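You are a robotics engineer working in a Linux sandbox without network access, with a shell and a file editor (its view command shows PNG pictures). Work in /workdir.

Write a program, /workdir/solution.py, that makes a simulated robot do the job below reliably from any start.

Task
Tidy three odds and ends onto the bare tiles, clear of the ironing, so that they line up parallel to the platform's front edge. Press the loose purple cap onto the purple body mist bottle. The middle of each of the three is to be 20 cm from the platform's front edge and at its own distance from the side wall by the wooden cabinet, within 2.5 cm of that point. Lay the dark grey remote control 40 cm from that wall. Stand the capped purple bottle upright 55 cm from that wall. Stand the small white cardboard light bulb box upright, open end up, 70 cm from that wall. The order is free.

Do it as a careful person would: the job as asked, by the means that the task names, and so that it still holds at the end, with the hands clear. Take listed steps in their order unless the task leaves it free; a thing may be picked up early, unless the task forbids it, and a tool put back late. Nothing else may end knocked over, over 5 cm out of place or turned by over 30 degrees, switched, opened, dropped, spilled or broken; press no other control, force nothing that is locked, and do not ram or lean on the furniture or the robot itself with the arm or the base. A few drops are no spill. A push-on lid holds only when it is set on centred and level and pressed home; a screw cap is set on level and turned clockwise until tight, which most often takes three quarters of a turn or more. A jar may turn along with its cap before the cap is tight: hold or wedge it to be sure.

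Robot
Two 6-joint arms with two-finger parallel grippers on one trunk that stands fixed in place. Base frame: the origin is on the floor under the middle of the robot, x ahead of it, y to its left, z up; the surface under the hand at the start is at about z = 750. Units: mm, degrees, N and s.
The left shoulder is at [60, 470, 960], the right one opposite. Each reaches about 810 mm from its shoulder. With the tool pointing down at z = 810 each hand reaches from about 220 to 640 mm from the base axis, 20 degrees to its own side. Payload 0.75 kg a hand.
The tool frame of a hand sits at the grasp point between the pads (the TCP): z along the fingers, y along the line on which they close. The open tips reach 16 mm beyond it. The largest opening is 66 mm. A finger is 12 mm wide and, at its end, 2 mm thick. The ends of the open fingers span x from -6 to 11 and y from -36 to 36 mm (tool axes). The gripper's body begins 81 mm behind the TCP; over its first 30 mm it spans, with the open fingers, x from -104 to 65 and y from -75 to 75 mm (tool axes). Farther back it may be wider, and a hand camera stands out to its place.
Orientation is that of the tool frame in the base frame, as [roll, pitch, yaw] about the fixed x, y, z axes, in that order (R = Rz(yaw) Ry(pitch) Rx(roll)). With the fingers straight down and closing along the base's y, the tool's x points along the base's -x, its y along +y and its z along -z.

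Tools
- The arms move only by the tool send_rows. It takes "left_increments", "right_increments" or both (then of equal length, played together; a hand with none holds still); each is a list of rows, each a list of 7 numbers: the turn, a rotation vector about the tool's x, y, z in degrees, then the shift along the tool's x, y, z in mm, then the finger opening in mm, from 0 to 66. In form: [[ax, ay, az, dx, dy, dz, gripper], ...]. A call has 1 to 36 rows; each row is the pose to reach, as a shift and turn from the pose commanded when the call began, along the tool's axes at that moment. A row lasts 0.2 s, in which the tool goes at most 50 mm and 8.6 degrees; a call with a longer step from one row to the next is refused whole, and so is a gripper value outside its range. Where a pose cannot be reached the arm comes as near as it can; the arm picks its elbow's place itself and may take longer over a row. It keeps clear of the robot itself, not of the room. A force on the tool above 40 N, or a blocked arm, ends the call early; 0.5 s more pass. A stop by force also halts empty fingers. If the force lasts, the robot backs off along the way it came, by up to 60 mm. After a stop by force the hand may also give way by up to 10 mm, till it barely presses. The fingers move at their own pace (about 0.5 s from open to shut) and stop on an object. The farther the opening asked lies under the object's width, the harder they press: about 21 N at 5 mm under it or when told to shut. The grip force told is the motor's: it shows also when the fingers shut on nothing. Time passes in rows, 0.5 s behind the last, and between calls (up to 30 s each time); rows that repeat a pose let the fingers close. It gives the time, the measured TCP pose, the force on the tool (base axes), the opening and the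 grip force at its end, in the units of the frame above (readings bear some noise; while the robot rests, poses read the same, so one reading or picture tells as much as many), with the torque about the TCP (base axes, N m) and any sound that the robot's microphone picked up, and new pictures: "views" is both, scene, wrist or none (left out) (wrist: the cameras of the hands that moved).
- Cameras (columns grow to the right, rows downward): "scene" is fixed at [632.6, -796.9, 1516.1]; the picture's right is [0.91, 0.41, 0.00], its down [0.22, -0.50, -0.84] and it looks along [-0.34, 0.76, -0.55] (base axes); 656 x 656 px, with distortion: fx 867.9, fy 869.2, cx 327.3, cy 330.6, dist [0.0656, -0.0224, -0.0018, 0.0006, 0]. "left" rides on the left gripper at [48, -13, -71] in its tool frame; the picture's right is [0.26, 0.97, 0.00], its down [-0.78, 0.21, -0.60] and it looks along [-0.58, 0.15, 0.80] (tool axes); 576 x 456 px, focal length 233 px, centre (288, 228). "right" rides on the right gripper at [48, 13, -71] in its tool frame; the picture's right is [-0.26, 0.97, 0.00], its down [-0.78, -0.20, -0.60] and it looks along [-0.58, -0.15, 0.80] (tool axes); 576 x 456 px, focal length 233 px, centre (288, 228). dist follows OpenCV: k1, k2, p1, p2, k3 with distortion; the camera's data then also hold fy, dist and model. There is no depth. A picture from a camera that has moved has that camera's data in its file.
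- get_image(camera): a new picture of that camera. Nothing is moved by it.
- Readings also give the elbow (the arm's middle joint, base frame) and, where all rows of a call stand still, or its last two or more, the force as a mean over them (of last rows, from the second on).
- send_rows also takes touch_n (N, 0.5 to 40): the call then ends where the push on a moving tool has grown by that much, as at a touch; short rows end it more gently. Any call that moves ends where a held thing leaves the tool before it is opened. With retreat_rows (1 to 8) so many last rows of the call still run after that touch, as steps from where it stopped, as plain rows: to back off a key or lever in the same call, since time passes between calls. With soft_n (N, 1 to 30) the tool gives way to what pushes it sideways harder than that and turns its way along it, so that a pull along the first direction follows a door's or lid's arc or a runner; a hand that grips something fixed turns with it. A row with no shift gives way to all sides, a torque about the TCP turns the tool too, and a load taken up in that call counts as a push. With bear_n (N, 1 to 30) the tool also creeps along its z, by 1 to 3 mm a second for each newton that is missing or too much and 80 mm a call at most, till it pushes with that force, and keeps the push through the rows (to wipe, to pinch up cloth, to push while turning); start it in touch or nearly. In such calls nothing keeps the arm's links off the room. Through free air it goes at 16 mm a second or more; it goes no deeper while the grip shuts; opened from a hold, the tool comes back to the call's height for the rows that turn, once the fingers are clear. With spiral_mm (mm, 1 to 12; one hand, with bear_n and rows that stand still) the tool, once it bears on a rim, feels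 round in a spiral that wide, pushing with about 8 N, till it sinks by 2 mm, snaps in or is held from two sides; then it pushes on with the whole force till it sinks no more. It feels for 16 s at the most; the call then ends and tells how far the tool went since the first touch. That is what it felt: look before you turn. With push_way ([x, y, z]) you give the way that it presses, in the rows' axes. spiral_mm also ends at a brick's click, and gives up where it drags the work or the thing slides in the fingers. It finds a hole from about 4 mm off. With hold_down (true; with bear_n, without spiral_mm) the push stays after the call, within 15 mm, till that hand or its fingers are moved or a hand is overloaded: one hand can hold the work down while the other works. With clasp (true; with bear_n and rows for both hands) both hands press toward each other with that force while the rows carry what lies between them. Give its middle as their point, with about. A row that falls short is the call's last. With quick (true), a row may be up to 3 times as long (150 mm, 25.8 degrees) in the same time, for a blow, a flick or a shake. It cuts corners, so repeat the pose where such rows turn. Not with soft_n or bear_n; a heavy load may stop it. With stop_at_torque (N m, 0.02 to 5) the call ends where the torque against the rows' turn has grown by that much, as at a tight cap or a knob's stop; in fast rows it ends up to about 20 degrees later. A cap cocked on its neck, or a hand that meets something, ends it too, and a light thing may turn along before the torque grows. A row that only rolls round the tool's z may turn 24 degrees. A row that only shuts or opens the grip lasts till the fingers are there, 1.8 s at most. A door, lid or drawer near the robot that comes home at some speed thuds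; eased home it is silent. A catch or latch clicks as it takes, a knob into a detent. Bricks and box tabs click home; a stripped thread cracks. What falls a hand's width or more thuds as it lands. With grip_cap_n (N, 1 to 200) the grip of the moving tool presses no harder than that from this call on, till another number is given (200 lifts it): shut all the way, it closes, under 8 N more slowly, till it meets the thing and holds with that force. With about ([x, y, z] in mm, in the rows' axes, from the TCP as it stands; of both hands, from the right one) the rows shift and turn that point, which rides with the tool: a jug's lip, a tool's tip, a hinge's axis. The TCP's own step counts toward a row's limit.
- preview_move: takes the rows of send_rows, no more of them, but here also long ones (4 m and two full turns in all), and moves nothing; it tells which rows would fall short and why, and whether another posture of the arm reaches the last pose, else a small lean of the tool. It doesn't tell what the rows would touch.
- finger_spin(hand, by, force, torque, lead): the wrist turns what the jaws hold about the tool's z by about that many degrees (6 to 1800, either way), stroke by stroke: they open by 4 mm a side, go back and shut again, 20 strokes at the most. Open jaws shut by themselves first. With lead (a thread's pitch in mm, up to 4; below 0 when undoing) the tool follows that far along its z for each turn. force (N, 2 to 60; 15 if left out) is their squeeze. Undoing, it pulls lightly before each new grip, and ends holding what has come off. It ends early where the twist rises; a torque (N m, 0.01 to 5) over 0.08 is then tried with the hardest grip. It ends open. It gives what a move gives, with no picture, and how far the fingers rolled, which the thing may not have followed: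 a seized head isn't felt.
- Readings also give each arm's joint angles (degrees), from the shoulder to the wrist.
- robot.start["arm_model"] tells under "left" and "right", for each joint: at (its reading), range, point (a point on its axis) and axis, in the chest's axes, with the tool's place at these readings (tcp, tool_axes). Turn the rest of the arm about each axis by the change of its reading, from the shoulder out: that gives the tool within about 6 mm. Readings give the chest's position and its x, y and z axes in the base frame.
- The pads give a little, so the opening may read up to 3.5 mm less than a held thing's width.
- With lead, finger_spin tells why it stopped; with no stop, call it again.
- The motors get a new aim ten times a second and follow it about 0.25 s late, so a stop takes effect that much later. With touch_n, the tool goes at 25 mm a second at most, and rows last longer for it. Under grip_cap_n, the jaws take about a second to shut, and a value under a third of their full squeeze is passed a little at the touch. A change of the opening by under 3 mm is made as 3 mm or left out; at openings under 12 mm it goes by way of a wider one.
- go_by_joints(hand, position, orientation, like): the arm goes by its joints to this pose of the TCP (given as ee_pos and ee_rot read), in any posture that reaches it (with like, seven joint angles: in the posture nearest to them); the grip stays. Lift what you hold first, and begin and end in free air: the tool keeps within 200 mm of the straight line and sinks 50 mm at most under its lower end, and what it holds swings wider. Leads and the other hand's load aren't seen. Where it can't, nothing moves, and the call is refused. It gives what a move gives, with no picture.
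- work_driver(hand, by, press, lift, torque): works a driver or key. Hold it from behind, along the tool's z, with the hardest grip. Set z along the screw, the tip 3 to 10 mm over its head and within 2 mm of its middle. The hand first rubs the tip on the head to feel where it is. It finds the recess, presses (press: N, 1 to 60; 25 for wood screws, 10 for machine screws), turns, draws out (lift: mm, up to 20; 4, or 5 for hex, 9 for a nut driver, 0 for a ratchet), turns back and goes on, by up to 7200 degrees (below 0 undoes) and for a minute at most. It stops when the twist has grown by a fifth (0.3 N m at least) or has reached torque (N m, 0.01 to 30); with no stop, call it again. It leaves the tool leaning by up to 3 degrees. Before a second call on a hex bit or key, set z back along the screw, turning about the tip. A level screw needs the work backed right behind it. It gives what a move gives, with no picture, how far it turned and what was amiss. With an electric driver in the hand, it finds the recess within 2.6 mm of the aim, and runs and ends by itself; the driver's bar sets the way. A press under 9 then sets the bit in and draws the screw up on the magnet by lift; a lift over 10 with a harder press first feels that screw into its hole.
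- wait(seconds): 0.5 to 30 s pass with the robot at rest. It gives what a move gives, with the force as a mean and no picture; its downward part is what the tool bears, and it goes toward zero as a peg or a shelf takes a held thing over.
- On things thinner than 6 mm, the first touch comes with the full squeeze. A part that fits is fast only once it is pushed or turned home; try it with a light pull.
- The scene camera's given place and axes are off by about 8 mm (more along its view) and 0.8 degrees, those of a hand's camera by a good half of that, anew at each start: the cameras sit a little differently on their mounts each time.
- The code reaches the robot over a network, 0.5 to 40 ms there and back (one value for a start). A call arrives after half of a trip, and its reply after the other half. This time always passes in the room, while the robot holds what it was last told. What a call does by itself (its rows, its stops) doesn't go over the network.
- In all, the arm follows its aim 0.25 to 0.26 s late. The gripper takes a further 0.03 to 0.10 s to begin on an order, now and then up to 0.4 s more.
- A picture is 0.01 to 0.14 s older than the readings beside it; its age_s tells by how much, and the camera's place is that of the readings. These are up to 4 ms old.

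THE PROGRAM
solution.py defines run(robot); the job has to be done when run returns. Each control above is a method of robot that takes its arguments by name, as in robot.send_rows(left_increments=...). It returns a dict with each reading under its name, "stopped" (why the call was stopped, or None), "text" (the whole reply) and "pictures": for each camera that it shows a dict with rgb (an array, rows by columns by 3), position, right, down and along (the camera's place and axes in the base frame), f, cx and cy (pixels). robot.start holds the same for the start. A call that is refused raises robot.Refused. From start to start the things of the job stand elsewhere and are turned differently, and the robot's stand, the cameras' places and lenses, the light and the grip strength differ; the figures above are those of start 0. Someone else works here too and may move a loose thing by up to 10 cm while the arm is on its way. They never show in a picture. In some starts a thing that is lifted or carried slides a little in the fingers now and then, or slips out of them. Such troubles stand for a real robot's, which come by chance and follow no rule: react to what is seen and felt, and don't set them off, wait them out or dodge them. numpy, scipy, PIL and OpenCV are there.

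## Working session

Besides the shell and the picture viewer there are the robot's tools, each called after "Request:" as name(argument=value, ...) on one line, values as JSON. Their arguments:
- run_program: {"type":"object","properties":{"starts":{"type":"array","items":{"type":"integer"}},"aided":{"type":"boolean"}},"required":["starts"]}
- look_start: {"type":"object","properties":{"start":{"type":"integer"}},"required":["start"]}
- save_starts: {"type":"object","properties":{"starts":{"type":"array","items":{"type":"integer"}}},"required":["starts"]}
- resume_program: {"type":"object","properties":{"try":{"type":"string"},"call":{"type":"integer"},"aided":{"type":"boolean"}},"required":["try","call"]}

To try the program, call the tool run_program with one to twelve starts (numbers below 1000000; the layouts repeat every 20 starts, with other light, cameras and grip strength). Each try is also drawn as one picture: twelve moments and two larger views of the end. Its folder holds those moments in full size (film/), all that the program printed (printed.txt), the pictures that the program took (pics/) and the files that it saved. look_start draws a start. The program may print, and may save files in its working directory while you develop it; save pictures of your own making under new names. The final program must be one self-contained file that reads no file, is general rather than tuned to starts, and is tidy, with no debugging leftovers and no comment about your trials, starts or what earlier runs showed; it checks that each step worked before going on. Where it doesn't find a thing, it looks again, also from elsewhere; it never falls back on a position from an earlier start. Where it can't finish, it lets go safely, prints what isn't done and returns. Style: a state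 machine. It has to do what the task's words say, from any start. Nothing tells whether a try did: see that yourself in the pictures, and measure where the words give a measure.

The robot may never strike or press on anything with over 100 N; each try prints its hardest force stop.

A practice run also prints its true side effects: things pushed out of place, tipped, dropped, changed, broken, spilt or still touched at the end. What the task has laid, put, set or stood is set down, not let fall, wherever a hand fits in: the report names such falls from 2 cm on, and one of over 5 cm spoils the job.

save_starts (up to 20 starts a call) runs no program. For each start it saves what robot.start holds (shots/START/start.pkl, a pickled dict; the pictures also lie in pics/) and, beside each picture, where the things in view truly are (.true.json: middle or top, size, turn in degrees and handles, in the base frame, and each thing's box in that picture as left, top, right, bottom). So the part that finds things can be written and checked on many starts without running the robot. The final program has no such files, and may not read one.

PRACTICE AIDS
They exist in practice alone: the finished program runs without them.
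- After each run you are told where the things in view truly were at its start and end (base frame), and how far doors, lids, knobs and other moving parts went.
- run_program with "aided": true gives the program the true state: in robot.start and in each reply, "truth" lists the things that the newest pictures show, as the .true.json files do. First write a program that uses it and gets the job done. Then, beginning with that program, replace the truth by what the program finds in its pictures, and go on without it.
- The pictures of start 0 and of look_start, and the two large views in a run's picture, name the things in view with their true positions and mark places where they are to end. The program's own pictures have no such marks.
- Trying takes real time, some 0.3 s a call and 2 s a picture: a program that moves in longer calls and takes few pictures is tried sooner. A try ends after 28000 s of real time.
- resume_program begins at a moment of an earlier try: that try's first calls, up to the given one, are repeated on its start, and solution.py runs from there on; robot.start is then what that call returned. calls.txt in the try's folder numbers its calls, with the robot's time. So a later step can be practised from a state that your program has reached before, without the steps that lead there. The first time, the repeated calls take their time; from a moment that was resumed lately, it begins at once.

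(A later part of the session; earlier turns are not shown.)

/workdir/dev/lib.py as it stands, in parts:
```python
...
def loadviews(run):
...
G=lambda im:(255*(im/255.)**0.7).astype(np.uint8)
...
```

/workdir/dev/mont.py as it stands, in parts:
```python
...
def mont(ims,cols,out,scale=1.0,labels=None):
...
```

```bash
cd /workdir; cat src/f_plan.py src/g_job.py
```

```text
# ---------------------------------------------------------------- planning

HIGH = 180      # over the tiles, a tool this high passes over everything
LIFT = 25       # a thing is carried this high
FROM_EDGE = 200
FROM_WALL = {"remote": 400, "bottle": 550, "box": 700}


def above(tool):
    return tool.shifted(UP * max(FLOOR + HIGH - tool.p[2], 40))


def viewpoint(tool):
    """A high pose from which the hand's camera sees what the tool is to take."""
    high, back = above(tool), -tool.R[:, 2] * [1, 1, 0]
    return high.shifted(back * min((high.p[2] - tool.p[2]) / max(-tool.R[2, 2], 0.1), 220))


class Move:
    """One pick and place: the thing's frame goes from start by way of the route to the target."""

    def __init__(self, hand, thing, grasp, start, route, target):
        self.hand, self.thing, self.grasp = hand, thing, grasp
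        self.start, self.route, self.target = start, route, target
        self.onto_bottle = False


class Planner:
    """Finds moves that the arms can reach without touching anything else."""

    def __init__(self, rig, things, site):
        self.rig, self.things, self.site = rig, things, site
        self.bottle, self.cap = things[:2]

    def spot(self, from_edge, from_wall):
        return self.site.apply([from_edge, -from_wall, 0])

    def goal(self, thing):
        return self.spot(FROM_EDGE, FROM_WALL[thing.name])

    def room(self, points, others):
        """The least distance of points from other things, the wall and the robot's own table."""
        table = np.maximum(points[:, 0] - 170, points[:, 2] - 845).min()
        return min([table, -self.site.local(points)[:, 1].max()] + [thing.gap(points) for thing in others])

    def strain(self, hand, tool):
        """How awkward a pose is for the arm; it grows toward a stretched elbow and a straight wrist."""
        chain = self.rig.arms[hand].chain
        q = chain.posture(tool)
        if q is None or np.minimum(q - chain.limits[:, 0], chain.limits[:, 1] - q).min() < 5 * DEG:
            return np.inf
        elbow, roll, bend, spin = q[2:] / DEG
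        if elbow < 30 or bend < 18:
            return np.inf
        return max(0, 55 - elbow) / 15 + max(0, 36 - bend) / 8 + (roll / 100) ** 2 + (spin / 80) ** 2

    def stances(self, hand, thing, frames, grasp, others):
        """The best frames of the thing for the hand to come down on with this grasp, and their costs."""
        found = []
        for frame, cost in frames:
            tool = frame @ grasp
            if tool.R[2, 2] > -0.15 or abs(tool.R[2, 1]) > 0.15 or self.strain(hand, tool) == np.inf:
                continue
            poses = [tool, tool.shifted(UP * 35), above(tool), viewpoint(tool)]
            strain, body = max(self.strain(hand, pose) for pose in poses), tool.apply(BODY)
            if strain == np.inf or body[:, 2].min() < FLOOR + 6 or thing.gap(body, frame) < 3:
                continue
            room = min(self.room(pose.apply(GRIPPER), others) for pose in poses)
            if room > 6:
                tilt = np.arcsin(-tool.R[2, 0]) / DEG
                askew = tool.R[:, 1] @ heading(bearing(tool.p - self.rig.arms[hand].chain.shoulder))
                found.append((cost + strain + max(0, 30 - room) / 10 + ((tilt - 15) / 25) ** 2 + askew ** 2, frame))
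        return sorted(found, key=lambda item: item[0])[:3]

    def passable(self, hand, thing, grasp, frames, others):
        shell = thing.shell()[::3]
        for a, b in zip(frames, frames[1:]):
            a, b = a @ grasp, b @ grasp
            twist = a.twist_to(b)
            for share in np.linspace(0, 1, 2 + int(np.linalg.norm(twist[:3]) / 15 + np.linalg.norm(twist[3:]) / (8 * DEG))):
                tool = a.nudged(twist * share)
                load = (tool @ grasp.inverse()).apply(shell)
                if (self.room(load, others) < 10 or self.room(tool.apply(GRIPPER), others) < 6
                        or self.strain(hand, tool) == np.inf):
                    return False
        return True

    def route(self, hand, thing, grasp, start, target, others, lift):
        """The thing's frames along a level way from over its start to over its target, or None."""
        ends = [start @ grasp, target @ grasp]
        height = max(end.p[2] for end in ends) + lift
        first, last = (end.shifted(UP * (height - end.p[2])) for end in ends)
        twist = first.twist_to(last)
        side = cross(UP, unit(twist[:3]))
        detours = [[]] + [[first.nudged(twist * share).shifted(side * wide * sign)]
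                          for wide in (35, 70, 110) for share in (0.5, 0.15, 0.85) for sign in (1, -1)]
        for detour in detours:
            frames = [tool @ grasp.inverse() for tool in [first, *detour, last]]
            if self.passable(hand, thing, grasp, frames, others):
                return frames
        return None

    def carry(self, thing, targets, onto=None):
        """The easiest move that takes the thing to one of the target frames, or None."""
        others = [other for other in self.things if other is not thing and other.pose]
        beyond = [other for other in others if other is not onto]
        around = beyond if thing.pose.p[2] > FLOOR + SEAT - 20 and thing is self.cap else others
        starts = [(frame, 0) for frame in thing.frames(thing.pose)]
        point = UP * (thing.grip_height if thing.lean() < 135 * DEG else thing.height - thing.grip_height)
        options = []
        for hand in HANDS:
            for pitch in np.arange(-180, 180, 7.5) * DEG:
                grasp = Pose(attitude(0, pitch), point)
                picks = self.stances(hand, thing, starts, grasp, around)
                places = self.stances(hand, thing, targets, grasp, beyond) if picks else []
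                options += [(a + b + np.linalg.norm(start.twist_to(target)[3:]) / 4, hand, grasp, start, target)
                            for a, start in picks for b, target in places]
        for _, hand, grasp, start, target in sorted(options, key=lambda option: option[0])[:15]:
            route = self.route(hand, thing, grasp, start, target, beyond, 50 if onto else LIFT)
            if route:
                move = Move(hand, thing, grasp, start, route, target)
                move.onto_bottle = onto is not None
                return move
        return None

    def standing(self, thing, spot, square=False):
        """The thing's frames when it stands at a spot, with costs that favour sides parallel to the edge."""
        angles = (90, 270) if square and thing.turns == 2 else range(0, 360, 15)
        return [(Pose(self.site.R @ turn(UP * angle * DEG), spot), 1.5 * (square and thing.turns == 4 and angle % 90 > 0))
                for angle in angles]

    def direct(self, thing):
        """The move that finishes a thing: the cap goes onto the bottle, all else to its goal."""
        if thing is not self.cap:
            return self.carry(thing, self.standing(thing, self.goal(thing), square=True))
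        if self.bottle.pose is None or max(self.bottle.lean(), thing.lean()) > 20 * DEG:
            return None
        return self.carry(thing, self.standing(thing, self.bottle.pose.apply(UP * SEAT)), onto=self.bottle)

    def would_help(self, helper, pose, thing):
        kept, helper.pose = helper.pose, pose
        helps = self.direct(thing) is not None
        helper.pose = kept
        return helps

    def roundabout(self, thing, helpers, bare):
        """A move that makes the direct one possible: of something in the way, or of the thing to a handier spot."""
        spots = [self.spot(a, b) for a in range(70, 270, 45) for b in range(200, 1050, 50)]
        for helper in helpers:
            if helper is not thing and not self.would_help(helper, None, thing):
                continue
            others = [other for other in self.things if other is not helper and other.pose]
            radius = np.linalg.norm(helper.half)
            free = [spot for spot in spots if bare(spot, radius + 15) and self.room(spot[None] + UP * 10, others) > radius + 35]
            towards = helper.middle() if helper is not thing else self.spot(160, 680)
            free.sort(key=lambda spot: np.linalg.norm(spot - towards))
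            if helper is not thing and helper is not self.cap:
                move = self.direct(helper)
                if move and self.would_help(helper, move.target, thing):
                    return move
            for spot in free[:14]:
                move = self.carry(helper, self.standing(helper, spot))
                if move and self.would_help(helper, move.target, thing):
                    return move
        return None


# ---------------------------------------------------------------- the job

# Where the left hand looks from: place, azimuth and tilt in degrees. The right hand mirrors it.
CALIBRATION_STATIONS = [((400, 220, 1000), -60, 0), ((400, 200, 1000), -40, 25), ((370, 460, 1000), 60, -10)]
OVERVIEW_STATIONS = [((380, 300, 1090), -100, -5), ((450, 200, 1090), -15, 12), ((380, 420, 1100), 20, -15)]
SPARE_STATIONS = [((430, 220, 1020), -45, 15), ((330, 250, 1050), -30, -20), ((480, 400, 1040), 10, 15),
                  ((330, 430, 1020), 40, -15)]


class Job:
    """The state machine: each state does one step, checks it and names the next state."""
    MOST_MOVES = 20
    GOAL_TOLERANCE = 12

    def __init__(self, robot):
        self.rig = Rig(robot)
        self.things = make_things()
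        self.bottle, self.cap, self.box, self.remote = self.things
        self.sight = Sight(self.rig.calib, self.things)
        self.planner = self.move = None
        self.capped = self.holding = False
        self.moves = 0

    def run(self):
        state = self.survey
        while state:
            try:
                state = state()
            except (Setback, self.rig.robot.Refused) as trouble:
                print(f"{state.__name__}: {trouble}")
                state = self.after_setback(state)

    def after_setback(self, state):
        self.moves += 1
        if state == self.finish or self.moves > self.MOST_MOVES + 4:
            return self.report
        if self.move:
            return self.put_back if self.holding and state != self.put_back else self.let_go
        return self.finish if self.moves > self.MOST_MOVES else self.look if self.planner else self.survey

    # ---- helpers

    def go_to(self, station):
        (x, y, z), azimuth, tilt = station
        self.rig.travel({hand: Pose(attitude(side * azimuth * DEG, tilt * DEG), [x, side * y, z])
                         for hand, side in zip(HANDS, (1, -1))})

    def tour(self, stations):
        views = []
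        for station in stations:
            self.go_to(station)
            views += self.rig.take(*HANDS)
        return views

    def loose(self):
        return [thing for thing in self.things if not (thing is self.cap and self.capped)]

    def done(self, thing):
        if thing is self.cap:
            return self.capped
        return (thing.pose is not None and thing.lean() < 8 * DEG
                and np.linalg.norm((thing.middle() - self.planner.goal(thing))[:2]) < self.GOAL_TOLERANCE)

    def check_hold(self):
        """Makes sure that the thing is in the fingers, and sees how it sits there."""
        move, arm = self.move, self.rig.arms[self.move.hand]
        if arm.grip < 3 or not -8 < arm.width - 2 * move.thing.half[1] < 3:
            self.holding = False
            raise Setback(f"the {move.thing.name} is not in the fingers")
        view = self.rig.look(move.hand)
        move.grasp = self.sight.in_hand(move.thing, view, move.grasp)
        move.thing.pose = view.tool @ move.grasp.inverse()
        return view

    # ---- states

    def survey(self):
        """Calibrates the arms and cameras, and measures the front edge and the side wall."""
        self.rig.take_command()
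        views = []
        for stations in (CALIBRATION_STATIONS + OVERVIEW_STATIONS, SPARE_STATIONS + OVERVIEW_STATIONS[-1:]):
            new = self.tour(stations)
            views += new
            self.rig.calib.views += new
            site = self.sight.site(views) if self.rig.calib.solve() else None
            if site:
                self.planner = Planner(self.rig, self.things, site)
                return self.look if self.sight.search(self.loose(), views[-2 * len(OVERVIEW_STATIONS):]) else self.decide
        print("The front edge and the side wall could not be measured.")
        return self.finish

    def look(self):
        """Finds all things afresh, from more places if one is missing."""
        views = []
        for stations in (OVERVIEW_STATIONS, SPARE_STATIONS + OVERVIEW_STATIONS[-1:]):
            new = self.tour(stations)
            self.rig.calib.add(new)
            views += new
            if not self.sight.search(self.loose(), views):
                break
        return self.decide

    def decide(self):
        """Picks the next move: bottle, cap, box and remote in turn, making room where it is needed."""
        known = [thing for thing in self.loose() if thing.pose]
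        for thing in known if self.moves < self.MOST_MOVES else ():
            if not self.done(thing):
                helpers = sorted(known, key=lambda other: (self.done(other), other is thing))
                self.move = self.planner.direct(thing) or self.planner.roundabout(thing, helpers, self.sight.bare)
                if self.move:
                    self.moves += 1
                    self.move.thing.pose = self.move.start
                    return self.approach
        return self.finish

    def approach(self):
        """Looks at the thing from near by, then from just over it, and brings the fingers round it."""
        move, rig, thing = self.move, self.rig, self.move.thing
        rig.travel({move.hand: viewpoint(thing.pose @ move.grasp)})
        views = [rig.look(move.hand)]
        self.sight.confirm(thing, views, within=15)
        tool = thing.pose @ move.grasp
        hover = tool.shifted(UP * (thing.pose.apply(thing.shell())[:, 2].max() + 30 - tool.p[2]))
        rig.move(move.hand, above(tool), hover)
        views.append(rig.look(move.hand))
        self.sight.confirm(thing, views, within=8)
        play = (OPEN - 2 * thing.half[1]) / 2
        within = (3, min(0.3 * play, 2.5), 4)
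        tool = thing.pose @ move.grasp
        rig.settle(move.hand, tool.shifted(UP * (hover.p[2] - tool.p[2])), within)
        if not rig.lower(move.hand, tool, within) and rig.tool(move.hand).p[2] > tool.p[2] + 4:
            raise Setback(f"the fingers met something on their way down to the {thing.name}")
        views.append(rig.look(move.hand))
        self.sight.confirm(thing, views, within=6)
        return self.grip

    def grip(self):
        """Closes the fingers, which centre the thing, and lifts it."""
        move, rig, thing = self.move, self.rig, self.move.thing
        rig.settle(move.hand, thing.pose @ move.grasp, (2, 2, 2.5), tries=2)
        held = rig.tool(move.hand).inverse() @ thing.pose
        rig.jaws(move.hand, 2 * thing.half[1] - 16, thing.grip_force)
        self.holding = True
        move.grasp = Pose(move.grasp.R, -move.grasp.R @ (held.p * [1, 0, 1]))
        move.start = rig.tool(move.hand) @ move.grasp.inverse()
        self.check_hold()
        rig.move(move.hand, rig.tool(move.hand).shifted(UP * LIFT), pace=8)
        self.check_hold()
        return self.carry

    def carry(self):
        """Takes the thing along its route, in stretches, with an eye on how it sits in the fingers."""
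        move, rig = self.move, self.rig
        for frame in move.route:
            for _ in range(12):
                tool = rig.tool(move.hand)
                twist = tool.twist_to(frame @ move.grasp)
                length = np.linalg.norm(twist[:3]) + 60 * np.linalg.norm(twist[3:])
                if length < 10:
                    break
                rig.move(move.hand, tool.nudged(twist / np.ceil(length / 150)), pace=15)
                self.check_hold()
        return self.press if move.onto_bottle else self.set_down

    def set_down(self):
        """Lowers the thing until it rests on the tiles."""
        move, rig = self.move, self.rig
        tool = move.target @ move.grasp
        rig.settle(move.hand, tool.shifted(UP * 15), (2, 2, 4), tries=2)
        rig.lower(move.hand, tool.shifted(-UP * 2.5))
        rig.relax(move.hand)
        self.check_hold()
        if move.thing.pose.apply(move.thing.shell())[:, 2].min() > rig.calib.floor + 6:
            raise Setback(f"the {move.thing.name} did not reach the tiles")
        return self.let_go

    def press(self):
        """Centres the cap over the neck, lowers it onto the shoulder and presses until it snaps."""
        move, rig, arm = self.move, self.rig, self.rig.arms[self.move.hand]
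        rig.heard.clear()
        for _ in range(3):
            views = []
            for height in (32, 24):
                views.append(self.check_hold())
                self.sight.confirm(self.bottle, views, within=15, held=self.cap)
                move.target = Pose(move.target.R, self.bottle.pose.apply(UP * SEAT))
                rig.settle(move.hand, (move.target @ move.grasp).shifted(UP * height), (1, 1, 3))
            tool = move.target @ move.grasp
            rig.lower(move.hand, tool.shifted(UP), within=(1.5, 1.5, 4))
            for _ in range(10):
                if any("snap" in sound for sound in rig.heard) or arm.force[2] > 30:
                    break
                rig.bear_down(move.hand, tool, 2.5)
            rig.relax(move.hand)
            if any("snap" in sound for sound in rig.heard):
                self.capped = True
                self.bottle.parts.append(self.cap.parts[0] + UP * SEAT)
                self.bottle.height, self.cap.pose = SEAT + self.cap.height, None
                return self.let_go
            rig.move(move.hand, tool.shifted(UP * 40), pace=8, free=False)
        raise Setback("the cap did not snap on")

    def put_back(self):
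        """After a setback, sets down what is still held: the cap where it was taken, all else where it is."""
        move, rig = self.move, self.rig
        self.check_hold()
        if move.onto_bottle and move.thing.pose.p[2] > rig.calib.floor + 2 * LIFT:
            rig.move(move.hand, above(rig.tool(move.hand)), above(move.start @ move.grasp), pace=15)
        height = (rig.tool(move.hand) @ move.grasp.inverse()).apply(move.thing.shell())[:, 2].min() - rig.calib.floor
        rig.lower(move.hand, rig.tool(move.hand).shifted(-UP * (height + 2)))
        rig.relax(move.hand)
        return self.let_go

    def let_go(self):
        """Opens the fingers and draws the hand up and away."""
        move, rig = self.move, self.rig
        self.holding = False
        rig.jaws(move.hand, OPEN)
        tool = rig.tool(move.hand)
        if tool.p[2] < FLOOR + HIGH - 10:
            for height in (12, 25, 45):
                rig.move(move.hand, tool.shifted(UP * height), pace=8, free=height > 30)
            rig.move(move.hand, above(tool))
        self.move = None
        return self.look

    def finish(self):
        self.go_to(OVERVIEW_STATIONS[-1])
        return self.report

    def report(self):
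        left = ["press the cap onto the bottle" if thing is self.cap else f"put the {thing.name} in its place"
                for thing in self.things if not (self.planner and self.done(thing))]
        print("Not done: " + "; ".join(left) + "." if left else "All done.")


def run(robot):
    Job(robot).run()
```

```bash
cd /workdir; cat dev/lib.py dev/stub.py dev/trace.py dev/s1.py dev/p2.py dev/lg.py; ls runs | tail -20
```

```text
import pickle,sys,numpy as np,cv2,glob,os,time
src=''.join(open(f).read() for f in sorted(glob.glob('/workdir/src/*.py')))
exec(compile(src,'solution','exec'),globals())
from mont import mont
np.set_printoptions(precision=1,suppress=True,linewidth=170)
def loadviews(run):
    st,x,V=pickle.load(open(f'/workdir/runs/{run}/views.pkl','rb'))
    out=[]
    for d in V:
        v=View.__new__(View)
        v.__dict__.update(d)
        if 'png' in d: v.rgb=cv2.imdecode(d['png'],1)
        v.given=Pose(*d['given']);v.pose=Pose(*d['pose']);v.tool=d['tool'] and Pose(*d['tool']);v.slack=np.zeros(6)
        out.append(v)
    return st,x,out
def relines(v):
    lines=dark_lines(v.rgb)
    v.line_rays=v.rays(np.array([e for e,_ in lines]).reshape(-1,2,2));v.line_sizes=np.array([s for _,s in lines],float);v.lines_used=0
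G=lambda im:(255*(im/255.)**0.7).astype(np.uint8)
def poly(im,uv,col,closed=True,s=1):
    uv=np.asarray(uv)
    if (np.abs(uv)>5000).any(): return
    cv2.polylines(im,[np.round((uv*s-0.5)*16).astype(np.int32)],closed,col,1,cv2.LINE_AA,4)
def seg3(im,v,a,b,col,s=1):
    P=np.linspace(a,b,60);uv=v.project(P);ok=(np.abs(uv)<3000).all(1)
    if ok.sum()>1: poly(im,uv[ok],col,False,s)
def tbox(im,v,t,shift,col=(255,0,0),s=1):
    c=np.array(t['centre'])+shift;h=np.array(t['size'])/2;R=turn(UP*t['yaw']*DEG)
    K=np.array([[x,y,z] for x in(-1,1) for y in(-1,1) for z in(-1,1)])
    for i in range(8):
        for j in range(i):
            if np.abs(K[i]-K[j]).sum()==2: seg3(im,v,c+R@(K[i]*h),c+R@(K[j]*h),col,s)
def gridlines(im,v,x,col=(0,200,0),s=1):
    g=Pose(turn(UP*x[2]),x[[0,1,3]])
    for k in range(-2,3):
        seg3(im,v,g.apply([k*400,-1000,0]),g.apply([k*400,1000,0]),col,s);seg3(im,v,g.apply([-600,k*400,0]),g.apply([900,k*400,0]),col,s)
KEY={'bottle':'bottle','cap':'cap','box':'box','remote':'control'}
def tframe(x,truth):
    off=np.array(truth['platform']['top'])-[770,-70,750];g=Pose(turn(UP*x[2]),x[[0,1,3]])
    node=np.array([400,200,750.])+off;k=np.round((node-g.p)/400)*[400,400,0]
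    return Pose(g.R,g.apply(k)-g.R@node),off
def tpose(x,v,name):
    t=v.truth[KEY[name]];W=tframe(x,v.truth)[0];h={'bottle':136,'cap':32,'box':118,'remote':17}[name]
    return Pose(W.R@turn(UP*(t['yaw']+(90 if name=='remote' else 0))*DEG),W.apply(t['centre'])-UP*h/2)
RUNS=sorted(os.path.basename(p) for p in glob.glob('/workdir/runs/01[45]_*'))

class Sight:
    """truth stand-in"""
    KEY={'bottle':'bottle','cap':'cap','box':'box','remote':'control'}
    def __init__(s,calib,things): s.calib,s.things=calib,things
    def true(s,thing,old=None):
        t=SPY.truth[s.KEY[thing.name]];W=truth_frame(SPY,s)[0]
        R=W.R@turn(UP*(t['yaw']+(90 if thing.name=='remote' else 0))*DEG)
        h={'bottle':136}.get(thing.name,thing.height)
        p=Pose(R,W.apply(t['centre'])-UP*h/2)
        if old is not None:
            if thing.round: p.R=turn(UP*bearing(old.R[:,0]))
            else: p=min(thing.frames(p),key=lambda f:np.linalg.norm(f.twist_to(old)[3:]))
        return p
    def site(s,views):
        W,off=truth_frame(SPY,s);return Pose(W.R,W.apply(np.array([210,680,750.])+off))
    def search(s,things,views):
        for t in things: t.pose=s.true(t)
        return []
    def confirm(s,thing,views,within,held=None):
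        p=s.true(thing,thing.pose)
        if np.linalg.norm(p.p-thing.pose.p)>within: raise Setback('moved '+thing.name)
        thing.pose=p
    def in_hand(s,thing,view,grasp):
        old=view.tool@grasp.inverse();p=s.true(thing,old);d=thing.middle(p)-thing.middle(old)
        return old.shifted(d).inverse()@view.tool if np.linalg.norm(d)>1.5 else grasp
    def bare(s,spot,r):
        W,off=truth_frame(SPY,s);q=W.local(spot)-off
        return q[0]+r<475 and np.linalg.norm(q[:2]-[300,-280])>r+20

import pickle,time as _time
np.set_printoptions(precision=1,suppress=True,linewidth=170)
class Spy:
    def __init__(s,robot): s.r=robot;s.start=robot.start;s.Refused=robot.Refused;s.truth={};s.n=0;s.log=[];s.state='';s.note(robot.start)
    def note(s,r):
        s.fresh=[]
        for t in r.get('truth',[]) or []: s.truth[t['name'].split()[-1]]=t;s.fresh.append(t['name'].split()[-1])
    def __getattr__(s,k):
        def f(**kw):
            r=getattr(s.r,k)(**kw);s.n+=1;s.note(r)
            extra=[l[:110] for l in r['text'].split('\n') if not l.startswith(('left','right','chest','clock','taken','stops so far','stopped'))]
            if extra: print('   #',s.n,extra)
            s.log.append((k,kw,{a:b for a,b in r.items() if a!='pictures'},s.state))
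            return r
        return f
def truth_frame(spy,rig):
    off=np.array(spy.truth['platform']['top'])-[770,-70,750];g=rig.calib.grid
    node=np.array([400,200,750.])+off
    k=np.round((node-g.p)/400)*[400,400,0]
    return Pose(g.R,g.apply(k)-g.R@node),off
def run(robot):
    global SPY
    SPY=spy=Spy(robot);job=Job(spy);rig=job.rig;fr=[];t0=_time.process_time();T=[]
    for v in rig.calib.views: v.truth=dict(spy.truth);v.tag='start'
    take=rig.take
    def take2(*h):
        out=[]
        for a in h:
            v,=take(a);v.truth=dict(spy.truth);v.fresh=spy.fresh;v.tag=spy.state;v.call=spy.n;out.append(v)
            v.job=dict(thing=job.move and job.move.thing.name,holding=job.holding,capped=job.capped,grasp=job.move and (job.move.grasp.R,job.move.grasp.p),poses={t.name:t.pose and (t.pose.R,t.pose.p) for t in job.things})
        return out
    rig.take=take2
    for h,arm in rig.arms.items():
        def wrapf(arm=arm,f=arm.learn_friction):
            fr.append((arm.hand,arm.q.copy(),arm.q_command.copy(),arm.moved.copy(),arm.band(arm.q),arm.bias.copy(),arm.stiction.copy()));f()
        arm.learn_friction=wrapf
    for name in 'survey look decide approach grip carry set_down press put_back let_go finish report'.split():
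        def mk(name,f):
            def g():
                spy.state=name;T.append(f'{name}@{spy.n}');r=f()
                if name=='decide' and job.move:
                    m=job.move;d=lambda p:f'{p.p[:2].round()} az {bearing(cross(p.R[:,1],UP))/DEG:.0f} t {np.arcsin(p.R[:,2]@cross(p.R[:,1],UP))/DEG:.0f}'
                    print('MOVE',spy.n,m.hand,m.thing.name,d(m.start@m.grasp),'->',d(m.target@m.grasp),'via',len(m.route)-2)
                return r
            g.__name__=name;return g
        setattr(job,name,mk(name,getattr(job,name)))
    try: job.run()
    finally:
        print('cpu %.0f'%(_time.process_time()-t0),'pics',len(rig.calib.views))
        pickle.dump(spy.log,open('log.pkl','wb'));pickle.dump(fr,open('fr.pkl','wb'));open('states.txt','w').write(' '.join(T))
        out=[]
        for v in rig.calib.views:
            out.append(dict(camera=v.camera,png=cv2.imencode('.png',v.rgb)[1],focal=v.focal,centre=v.centre,q=v.q,drift=v.drift,opening=v.opening,given=(v.given.R,v.given.p),pose=(v.pose.R,v.pose.p),tool=v.tool and (v.tool.R,v.tool.p),
               **{k:getattr(v,k,None) for k in('truth','fresh','tag','call','job')}))
        pickle.dump(({k:v for k,v in spy.start.items() if k!='pictures'},rig.calib.x,out),open('views.pkl','wb'))
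from lib import *
# best views of each box side, rectified
best={}
for run in RUNS[:10]:
    st,x,V=loadviews(run)
    for i,v in enumerate(V):
        if v.tool is None or 'box' not in v.truth or not v.fresh or 'box' not in v.fresh or v.job['holding']: continue
        P=tpose(x,v,'box')
        for k in range(5):
            F=P@Pose(turn(UP*k*np.pi/2),np.zeros(3))
            if k<4:
                a,b=np.meshgrid(np.arange(-45,45,.4),np.arange(130,-10,-.4));pts=np.dstack([a*0+30,a,b]);n=F.R[:,0];c=F.apply([30,0,60])
            else:
                a,b=np.meshgrid(np.arange(-45,45,.4),np.arange(70,-70,-.4));pts=np.dstack([a,b,a*0+116]);n=UP;c=F.apply([0,0,118])
            uv=v.project(F.apply(pts[::10,::10]))
            if v.inside(uv).mean()<0.9: continue
            d=v.pose.p-c;sc=(unit(d)@n)**2/np.linalg.norm(d)
            if unit(d)@n>0: best.setdefault(k,[]).append((sc,run,i,sample(G(v.rgb),v.project(F.apply(pts)))))
            if k in best: best[k]=sorted(best[k],key=lambda t:-t[0])[:4]
ims=[];lab=[]
for j in(0,2):
    for k in range(5): ims.append(best[k][j][3]);lab.append(f'{k} {best[k][j][1][4:]} {best[k][j][2]}')
mont(ims,5,'../tmp/a.png',1.3,lab)
from lib import *
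import json
def scene(i):
    T={}
    for f in glob.glob(f'../shots/{i}/pics/*.true.json'):
        d=json.load(open(f))
        for t in (d if isinstance(d,list) else d.get('things',d)): T[t['name'].split()[-1]]=t
    return T
class R: pass
st=pickle.load(open('../shots/0/start.pkl','rb'))
rig=R();rig.arms={h:Arm(h,st) for h in HANDS}
def desc(m):
    d=lambda p:f'{p.p[:2].round()} az {bearing(cross(p.R[:,1],UP))/DEG:.0f} t {np.arcsin(p.R[:,2]@cross(p.R[:,1],UP))/DEG:.0f}'
    return f'{m.hand[0]} {m.thing.name} {d(m.start@m.grasp)}>{d(m.target@m.grasp)} v{len(m.route)-2}'
def play(i,rng=None,verbose=True):
    T=scene(i);off=np.array(T['platform']['top'])-[770,-70,750]
    things=make_things();b,c,x,r=things
    for t,k,dy in((b,'bottle',0),(x,'box',0),(r,'control',90)): t.pose=Pose(turn(UP*(T[k]['yaw']+dy)*DEG),[*T[k]['centre'][:2],750])
    c.pose=Pose(np.eye(3),np.array([320,-50,750])+off)
    J=Job.__new__(Job);J.things=things;J.bottle,J.cap,J.box,J.remote=things;J.capped=False;J.moves=0
    J.planner=Planner(rig,things,Pose(np.eye(3),np.array([210,680,750.])+off))
    J.sight=R();J.sight.bare=lambda s,r:(s-off)[0]+r<475 and np.linalg.norm((s-off)[:2]-[300,-280])>r+20
    out=[];t0=time.time();victim=rng.choice(4) if rng else None
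    while J.decide()==J.approach:
        m=J.move
        if victim is not None and m.thing is things[victim]:
            victim=None;t=m.thing;old=t.pose
            for _ in range(100):
                t.pose=old.shifted(heading(rng.uniform(0,7))*rng.uniform(40,100));P=t.pose.apply(t.shell())
                if min(o.gap(P) for o in things if o is not t and o.pose)>10 and (P-off)[:,0].min()>215 and (P-off)[:,1].max()<670: break
            out.append(f'MOVED {t.name} {t.pose.p[:2].round()}');continue
        out.append(desc(m));m.thing.pose=m.target
        if m.onto_bottle: J.capped=True;b.height=150;c.pose=None
    ok=all(J.done(t) for t in things)
    if verbose or not ok: print(i,ok,f'{time.time()-t0:.0f}s',' | '.join(out))
    return ok,len(out),time.time()-t0
if __name__=='__main__':
    for i in range(20): play(i)
import pickle,sys,numpy as np
np.set_printoptions(precision=1,suppress=True,linewidth=170)
L=pickle.load(open(f'../runs/{sys.argv[1]}/log.pkl','rb'));a,b=int(sys.argv[2]),int(sys.argv[3]);last={}
for n,(k,kw,r) in enumerate(L,1):
    s=''
    for t in r.get('truth',[]):
        nm=t['name'].split()[-1]
        if 'centre' in t and nm!='trousers':
            key=(tuple(t['centre']),t.get('yaw'),t.get('tilt'))
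            if nm in last and last[nm]!=key: s+=f' {nm}{key}'
            last[nm]=key
    if a<=n<=b:
        if k=='send_rows':
            h='left' if 'left_increments' in kw else 'right'
            print(n,h[0],len(kw[h+'_increments']),np.array(r[h+'_ee_pos']),np.array(r[h+'_force']),r[h+'_grip_width'],(r['stopped'] or '')[:50],s)
        elif s: print(n,k,s)
010_start0
011_start0
011_start3
012_start0
012_start3
013_start0
014_start0
014_start2
015_start21
015_start23
015_start24
015_start25
015_start26
015_start27
015_start28
015_start29
015_start30
015_start31
015_start33
015_start34
```

```bash
cd /workdir/dev; cat mont.py; cat > v1.py <<'EOF'
from lib import *
run=sys.argv[1]
st,x,V=loadviews(run)
print(' '.join(f"{i}{v.camera[0]}:{v.tag[:4]}{'' if not v.job or not v.job['thing'] else '/'+v.job['thing'][:3]}" for i,v in enumerate(V)))
idx=[int(a) for a in sys.argv[2:]]
mont([G(V[i].rgb) for i in idx],3,'../tmp/a.png',1.0,[str(i) for i in idx])
EOF
python v1.py 015_start21 8 9 10 11 12 13
```

```text
import sys,pickle,numpy as np,cv2
from PIL import Image
def mont(ims,cols,out,scale=1.0,labels=None):
    ims=[np.ascontiguousarray(i) for i in ims]
    h=max(i.shape[0] for i in ims);w=max(i.shape[1] for i in ims)
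    o=[]
    for k,i in enumerate(ims):
        c=np.zeros((h,w,3),np.uint8);c[:i.shape[0],:i.shape[1]]=i if i.ndim==3 else i[...,None]
        c=cv2.resize(c,None,fx=scale,fy=scale,interpolation=cv2.INTER_AREA if scale<1 else cv2.INTER_CUBIC)
        cv2.putText(c,str(labels[k] if labels else k),(5,18),0,0.55,(255,255,0),1,cv2.LINE_AA);o.append(c)
    while len(o)%cols:o.append(np.zeros_like(o[0]))
    Image.fromarray(np.vstack([np.hstack(o[r:r+cols]) for r in range(0,len(o),cols)])).save(out)
0l:star 1r:star 2l:surv 3r:surv 4l:surv 5r:surv 6l:surv 7r:surv 8l:surv 9r:surv 10l:surv 11r:surv 12l:surv 13r:surv 14l:appr/bot 15l:appr/bot 16l:appr/bot 17l:grip/bot 18l:grip/bot 19l:carr/bot 20l:carr/bot 21l:set_/bot 22l:look 23r:look 24l:look 25r:look 26l:look 27r:look 28l:appr/cap 29l:appr/cap 30l:appr/cap 31l:grip/cap 32l:grip/cap 33l:carr/cap 34l:carr/cap 35l:carr/cap 36l:pres/cap 37l:pres/cap 38l:look 39r:look 40l:look 41r:look 42l:look 43r:look 44r:appr/box 45r:appr/box 46l:look 47r:look 48l:look 49r:look 50l:look 51r:look 52r:appr/box 53r:appr/box 54r:appr/box 55r:grip/box 56r:grip/box 57r:carr/box 58r:carr/box 59r:set_/box 60l:look 61r:look 62l:look 63r:look 64l:look 65r:look 66l:appr/rem 67l:appr/rem 68l:appr/rem 69l:grip/rem 70l:grip/rem 71l:look 72r:look 73l:look 74r:look 75l:look 76r:look 77l:appr/rem 78l:appr/rem 79l:appr/rem 80l:grip/rem 81l:grip/rem 82l:carr/rem 83l:carr/rem 84l:set_/rem 85l:look 86r:look 87l:look 88r:look 89l:look 90r:look
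```

View /workdir/tmp/a.png

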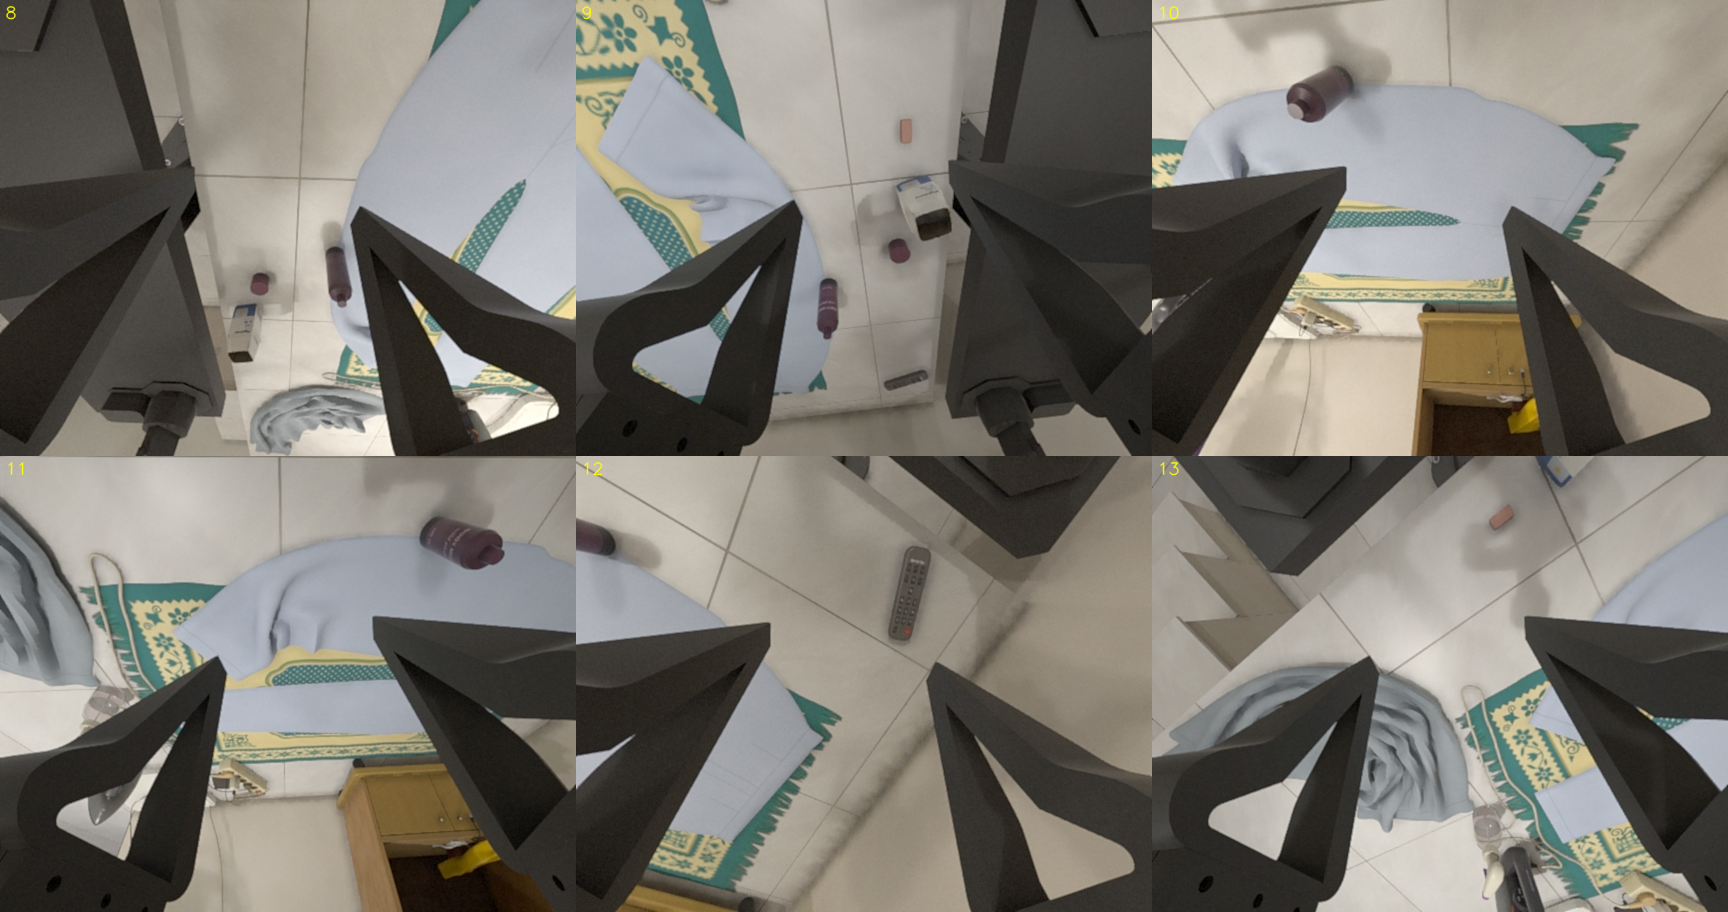

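```bash
cd /workdir/dev; python v1.py 015_start21 14 15 16 28 29 30 32 36 37 >/dev/null; cp ../tmp/a.png ../tmp/b.png; python v1.py 015_start21 52 53 54 56 66 67 68 80 84 >/dev/null
```

```text
(no output)
```

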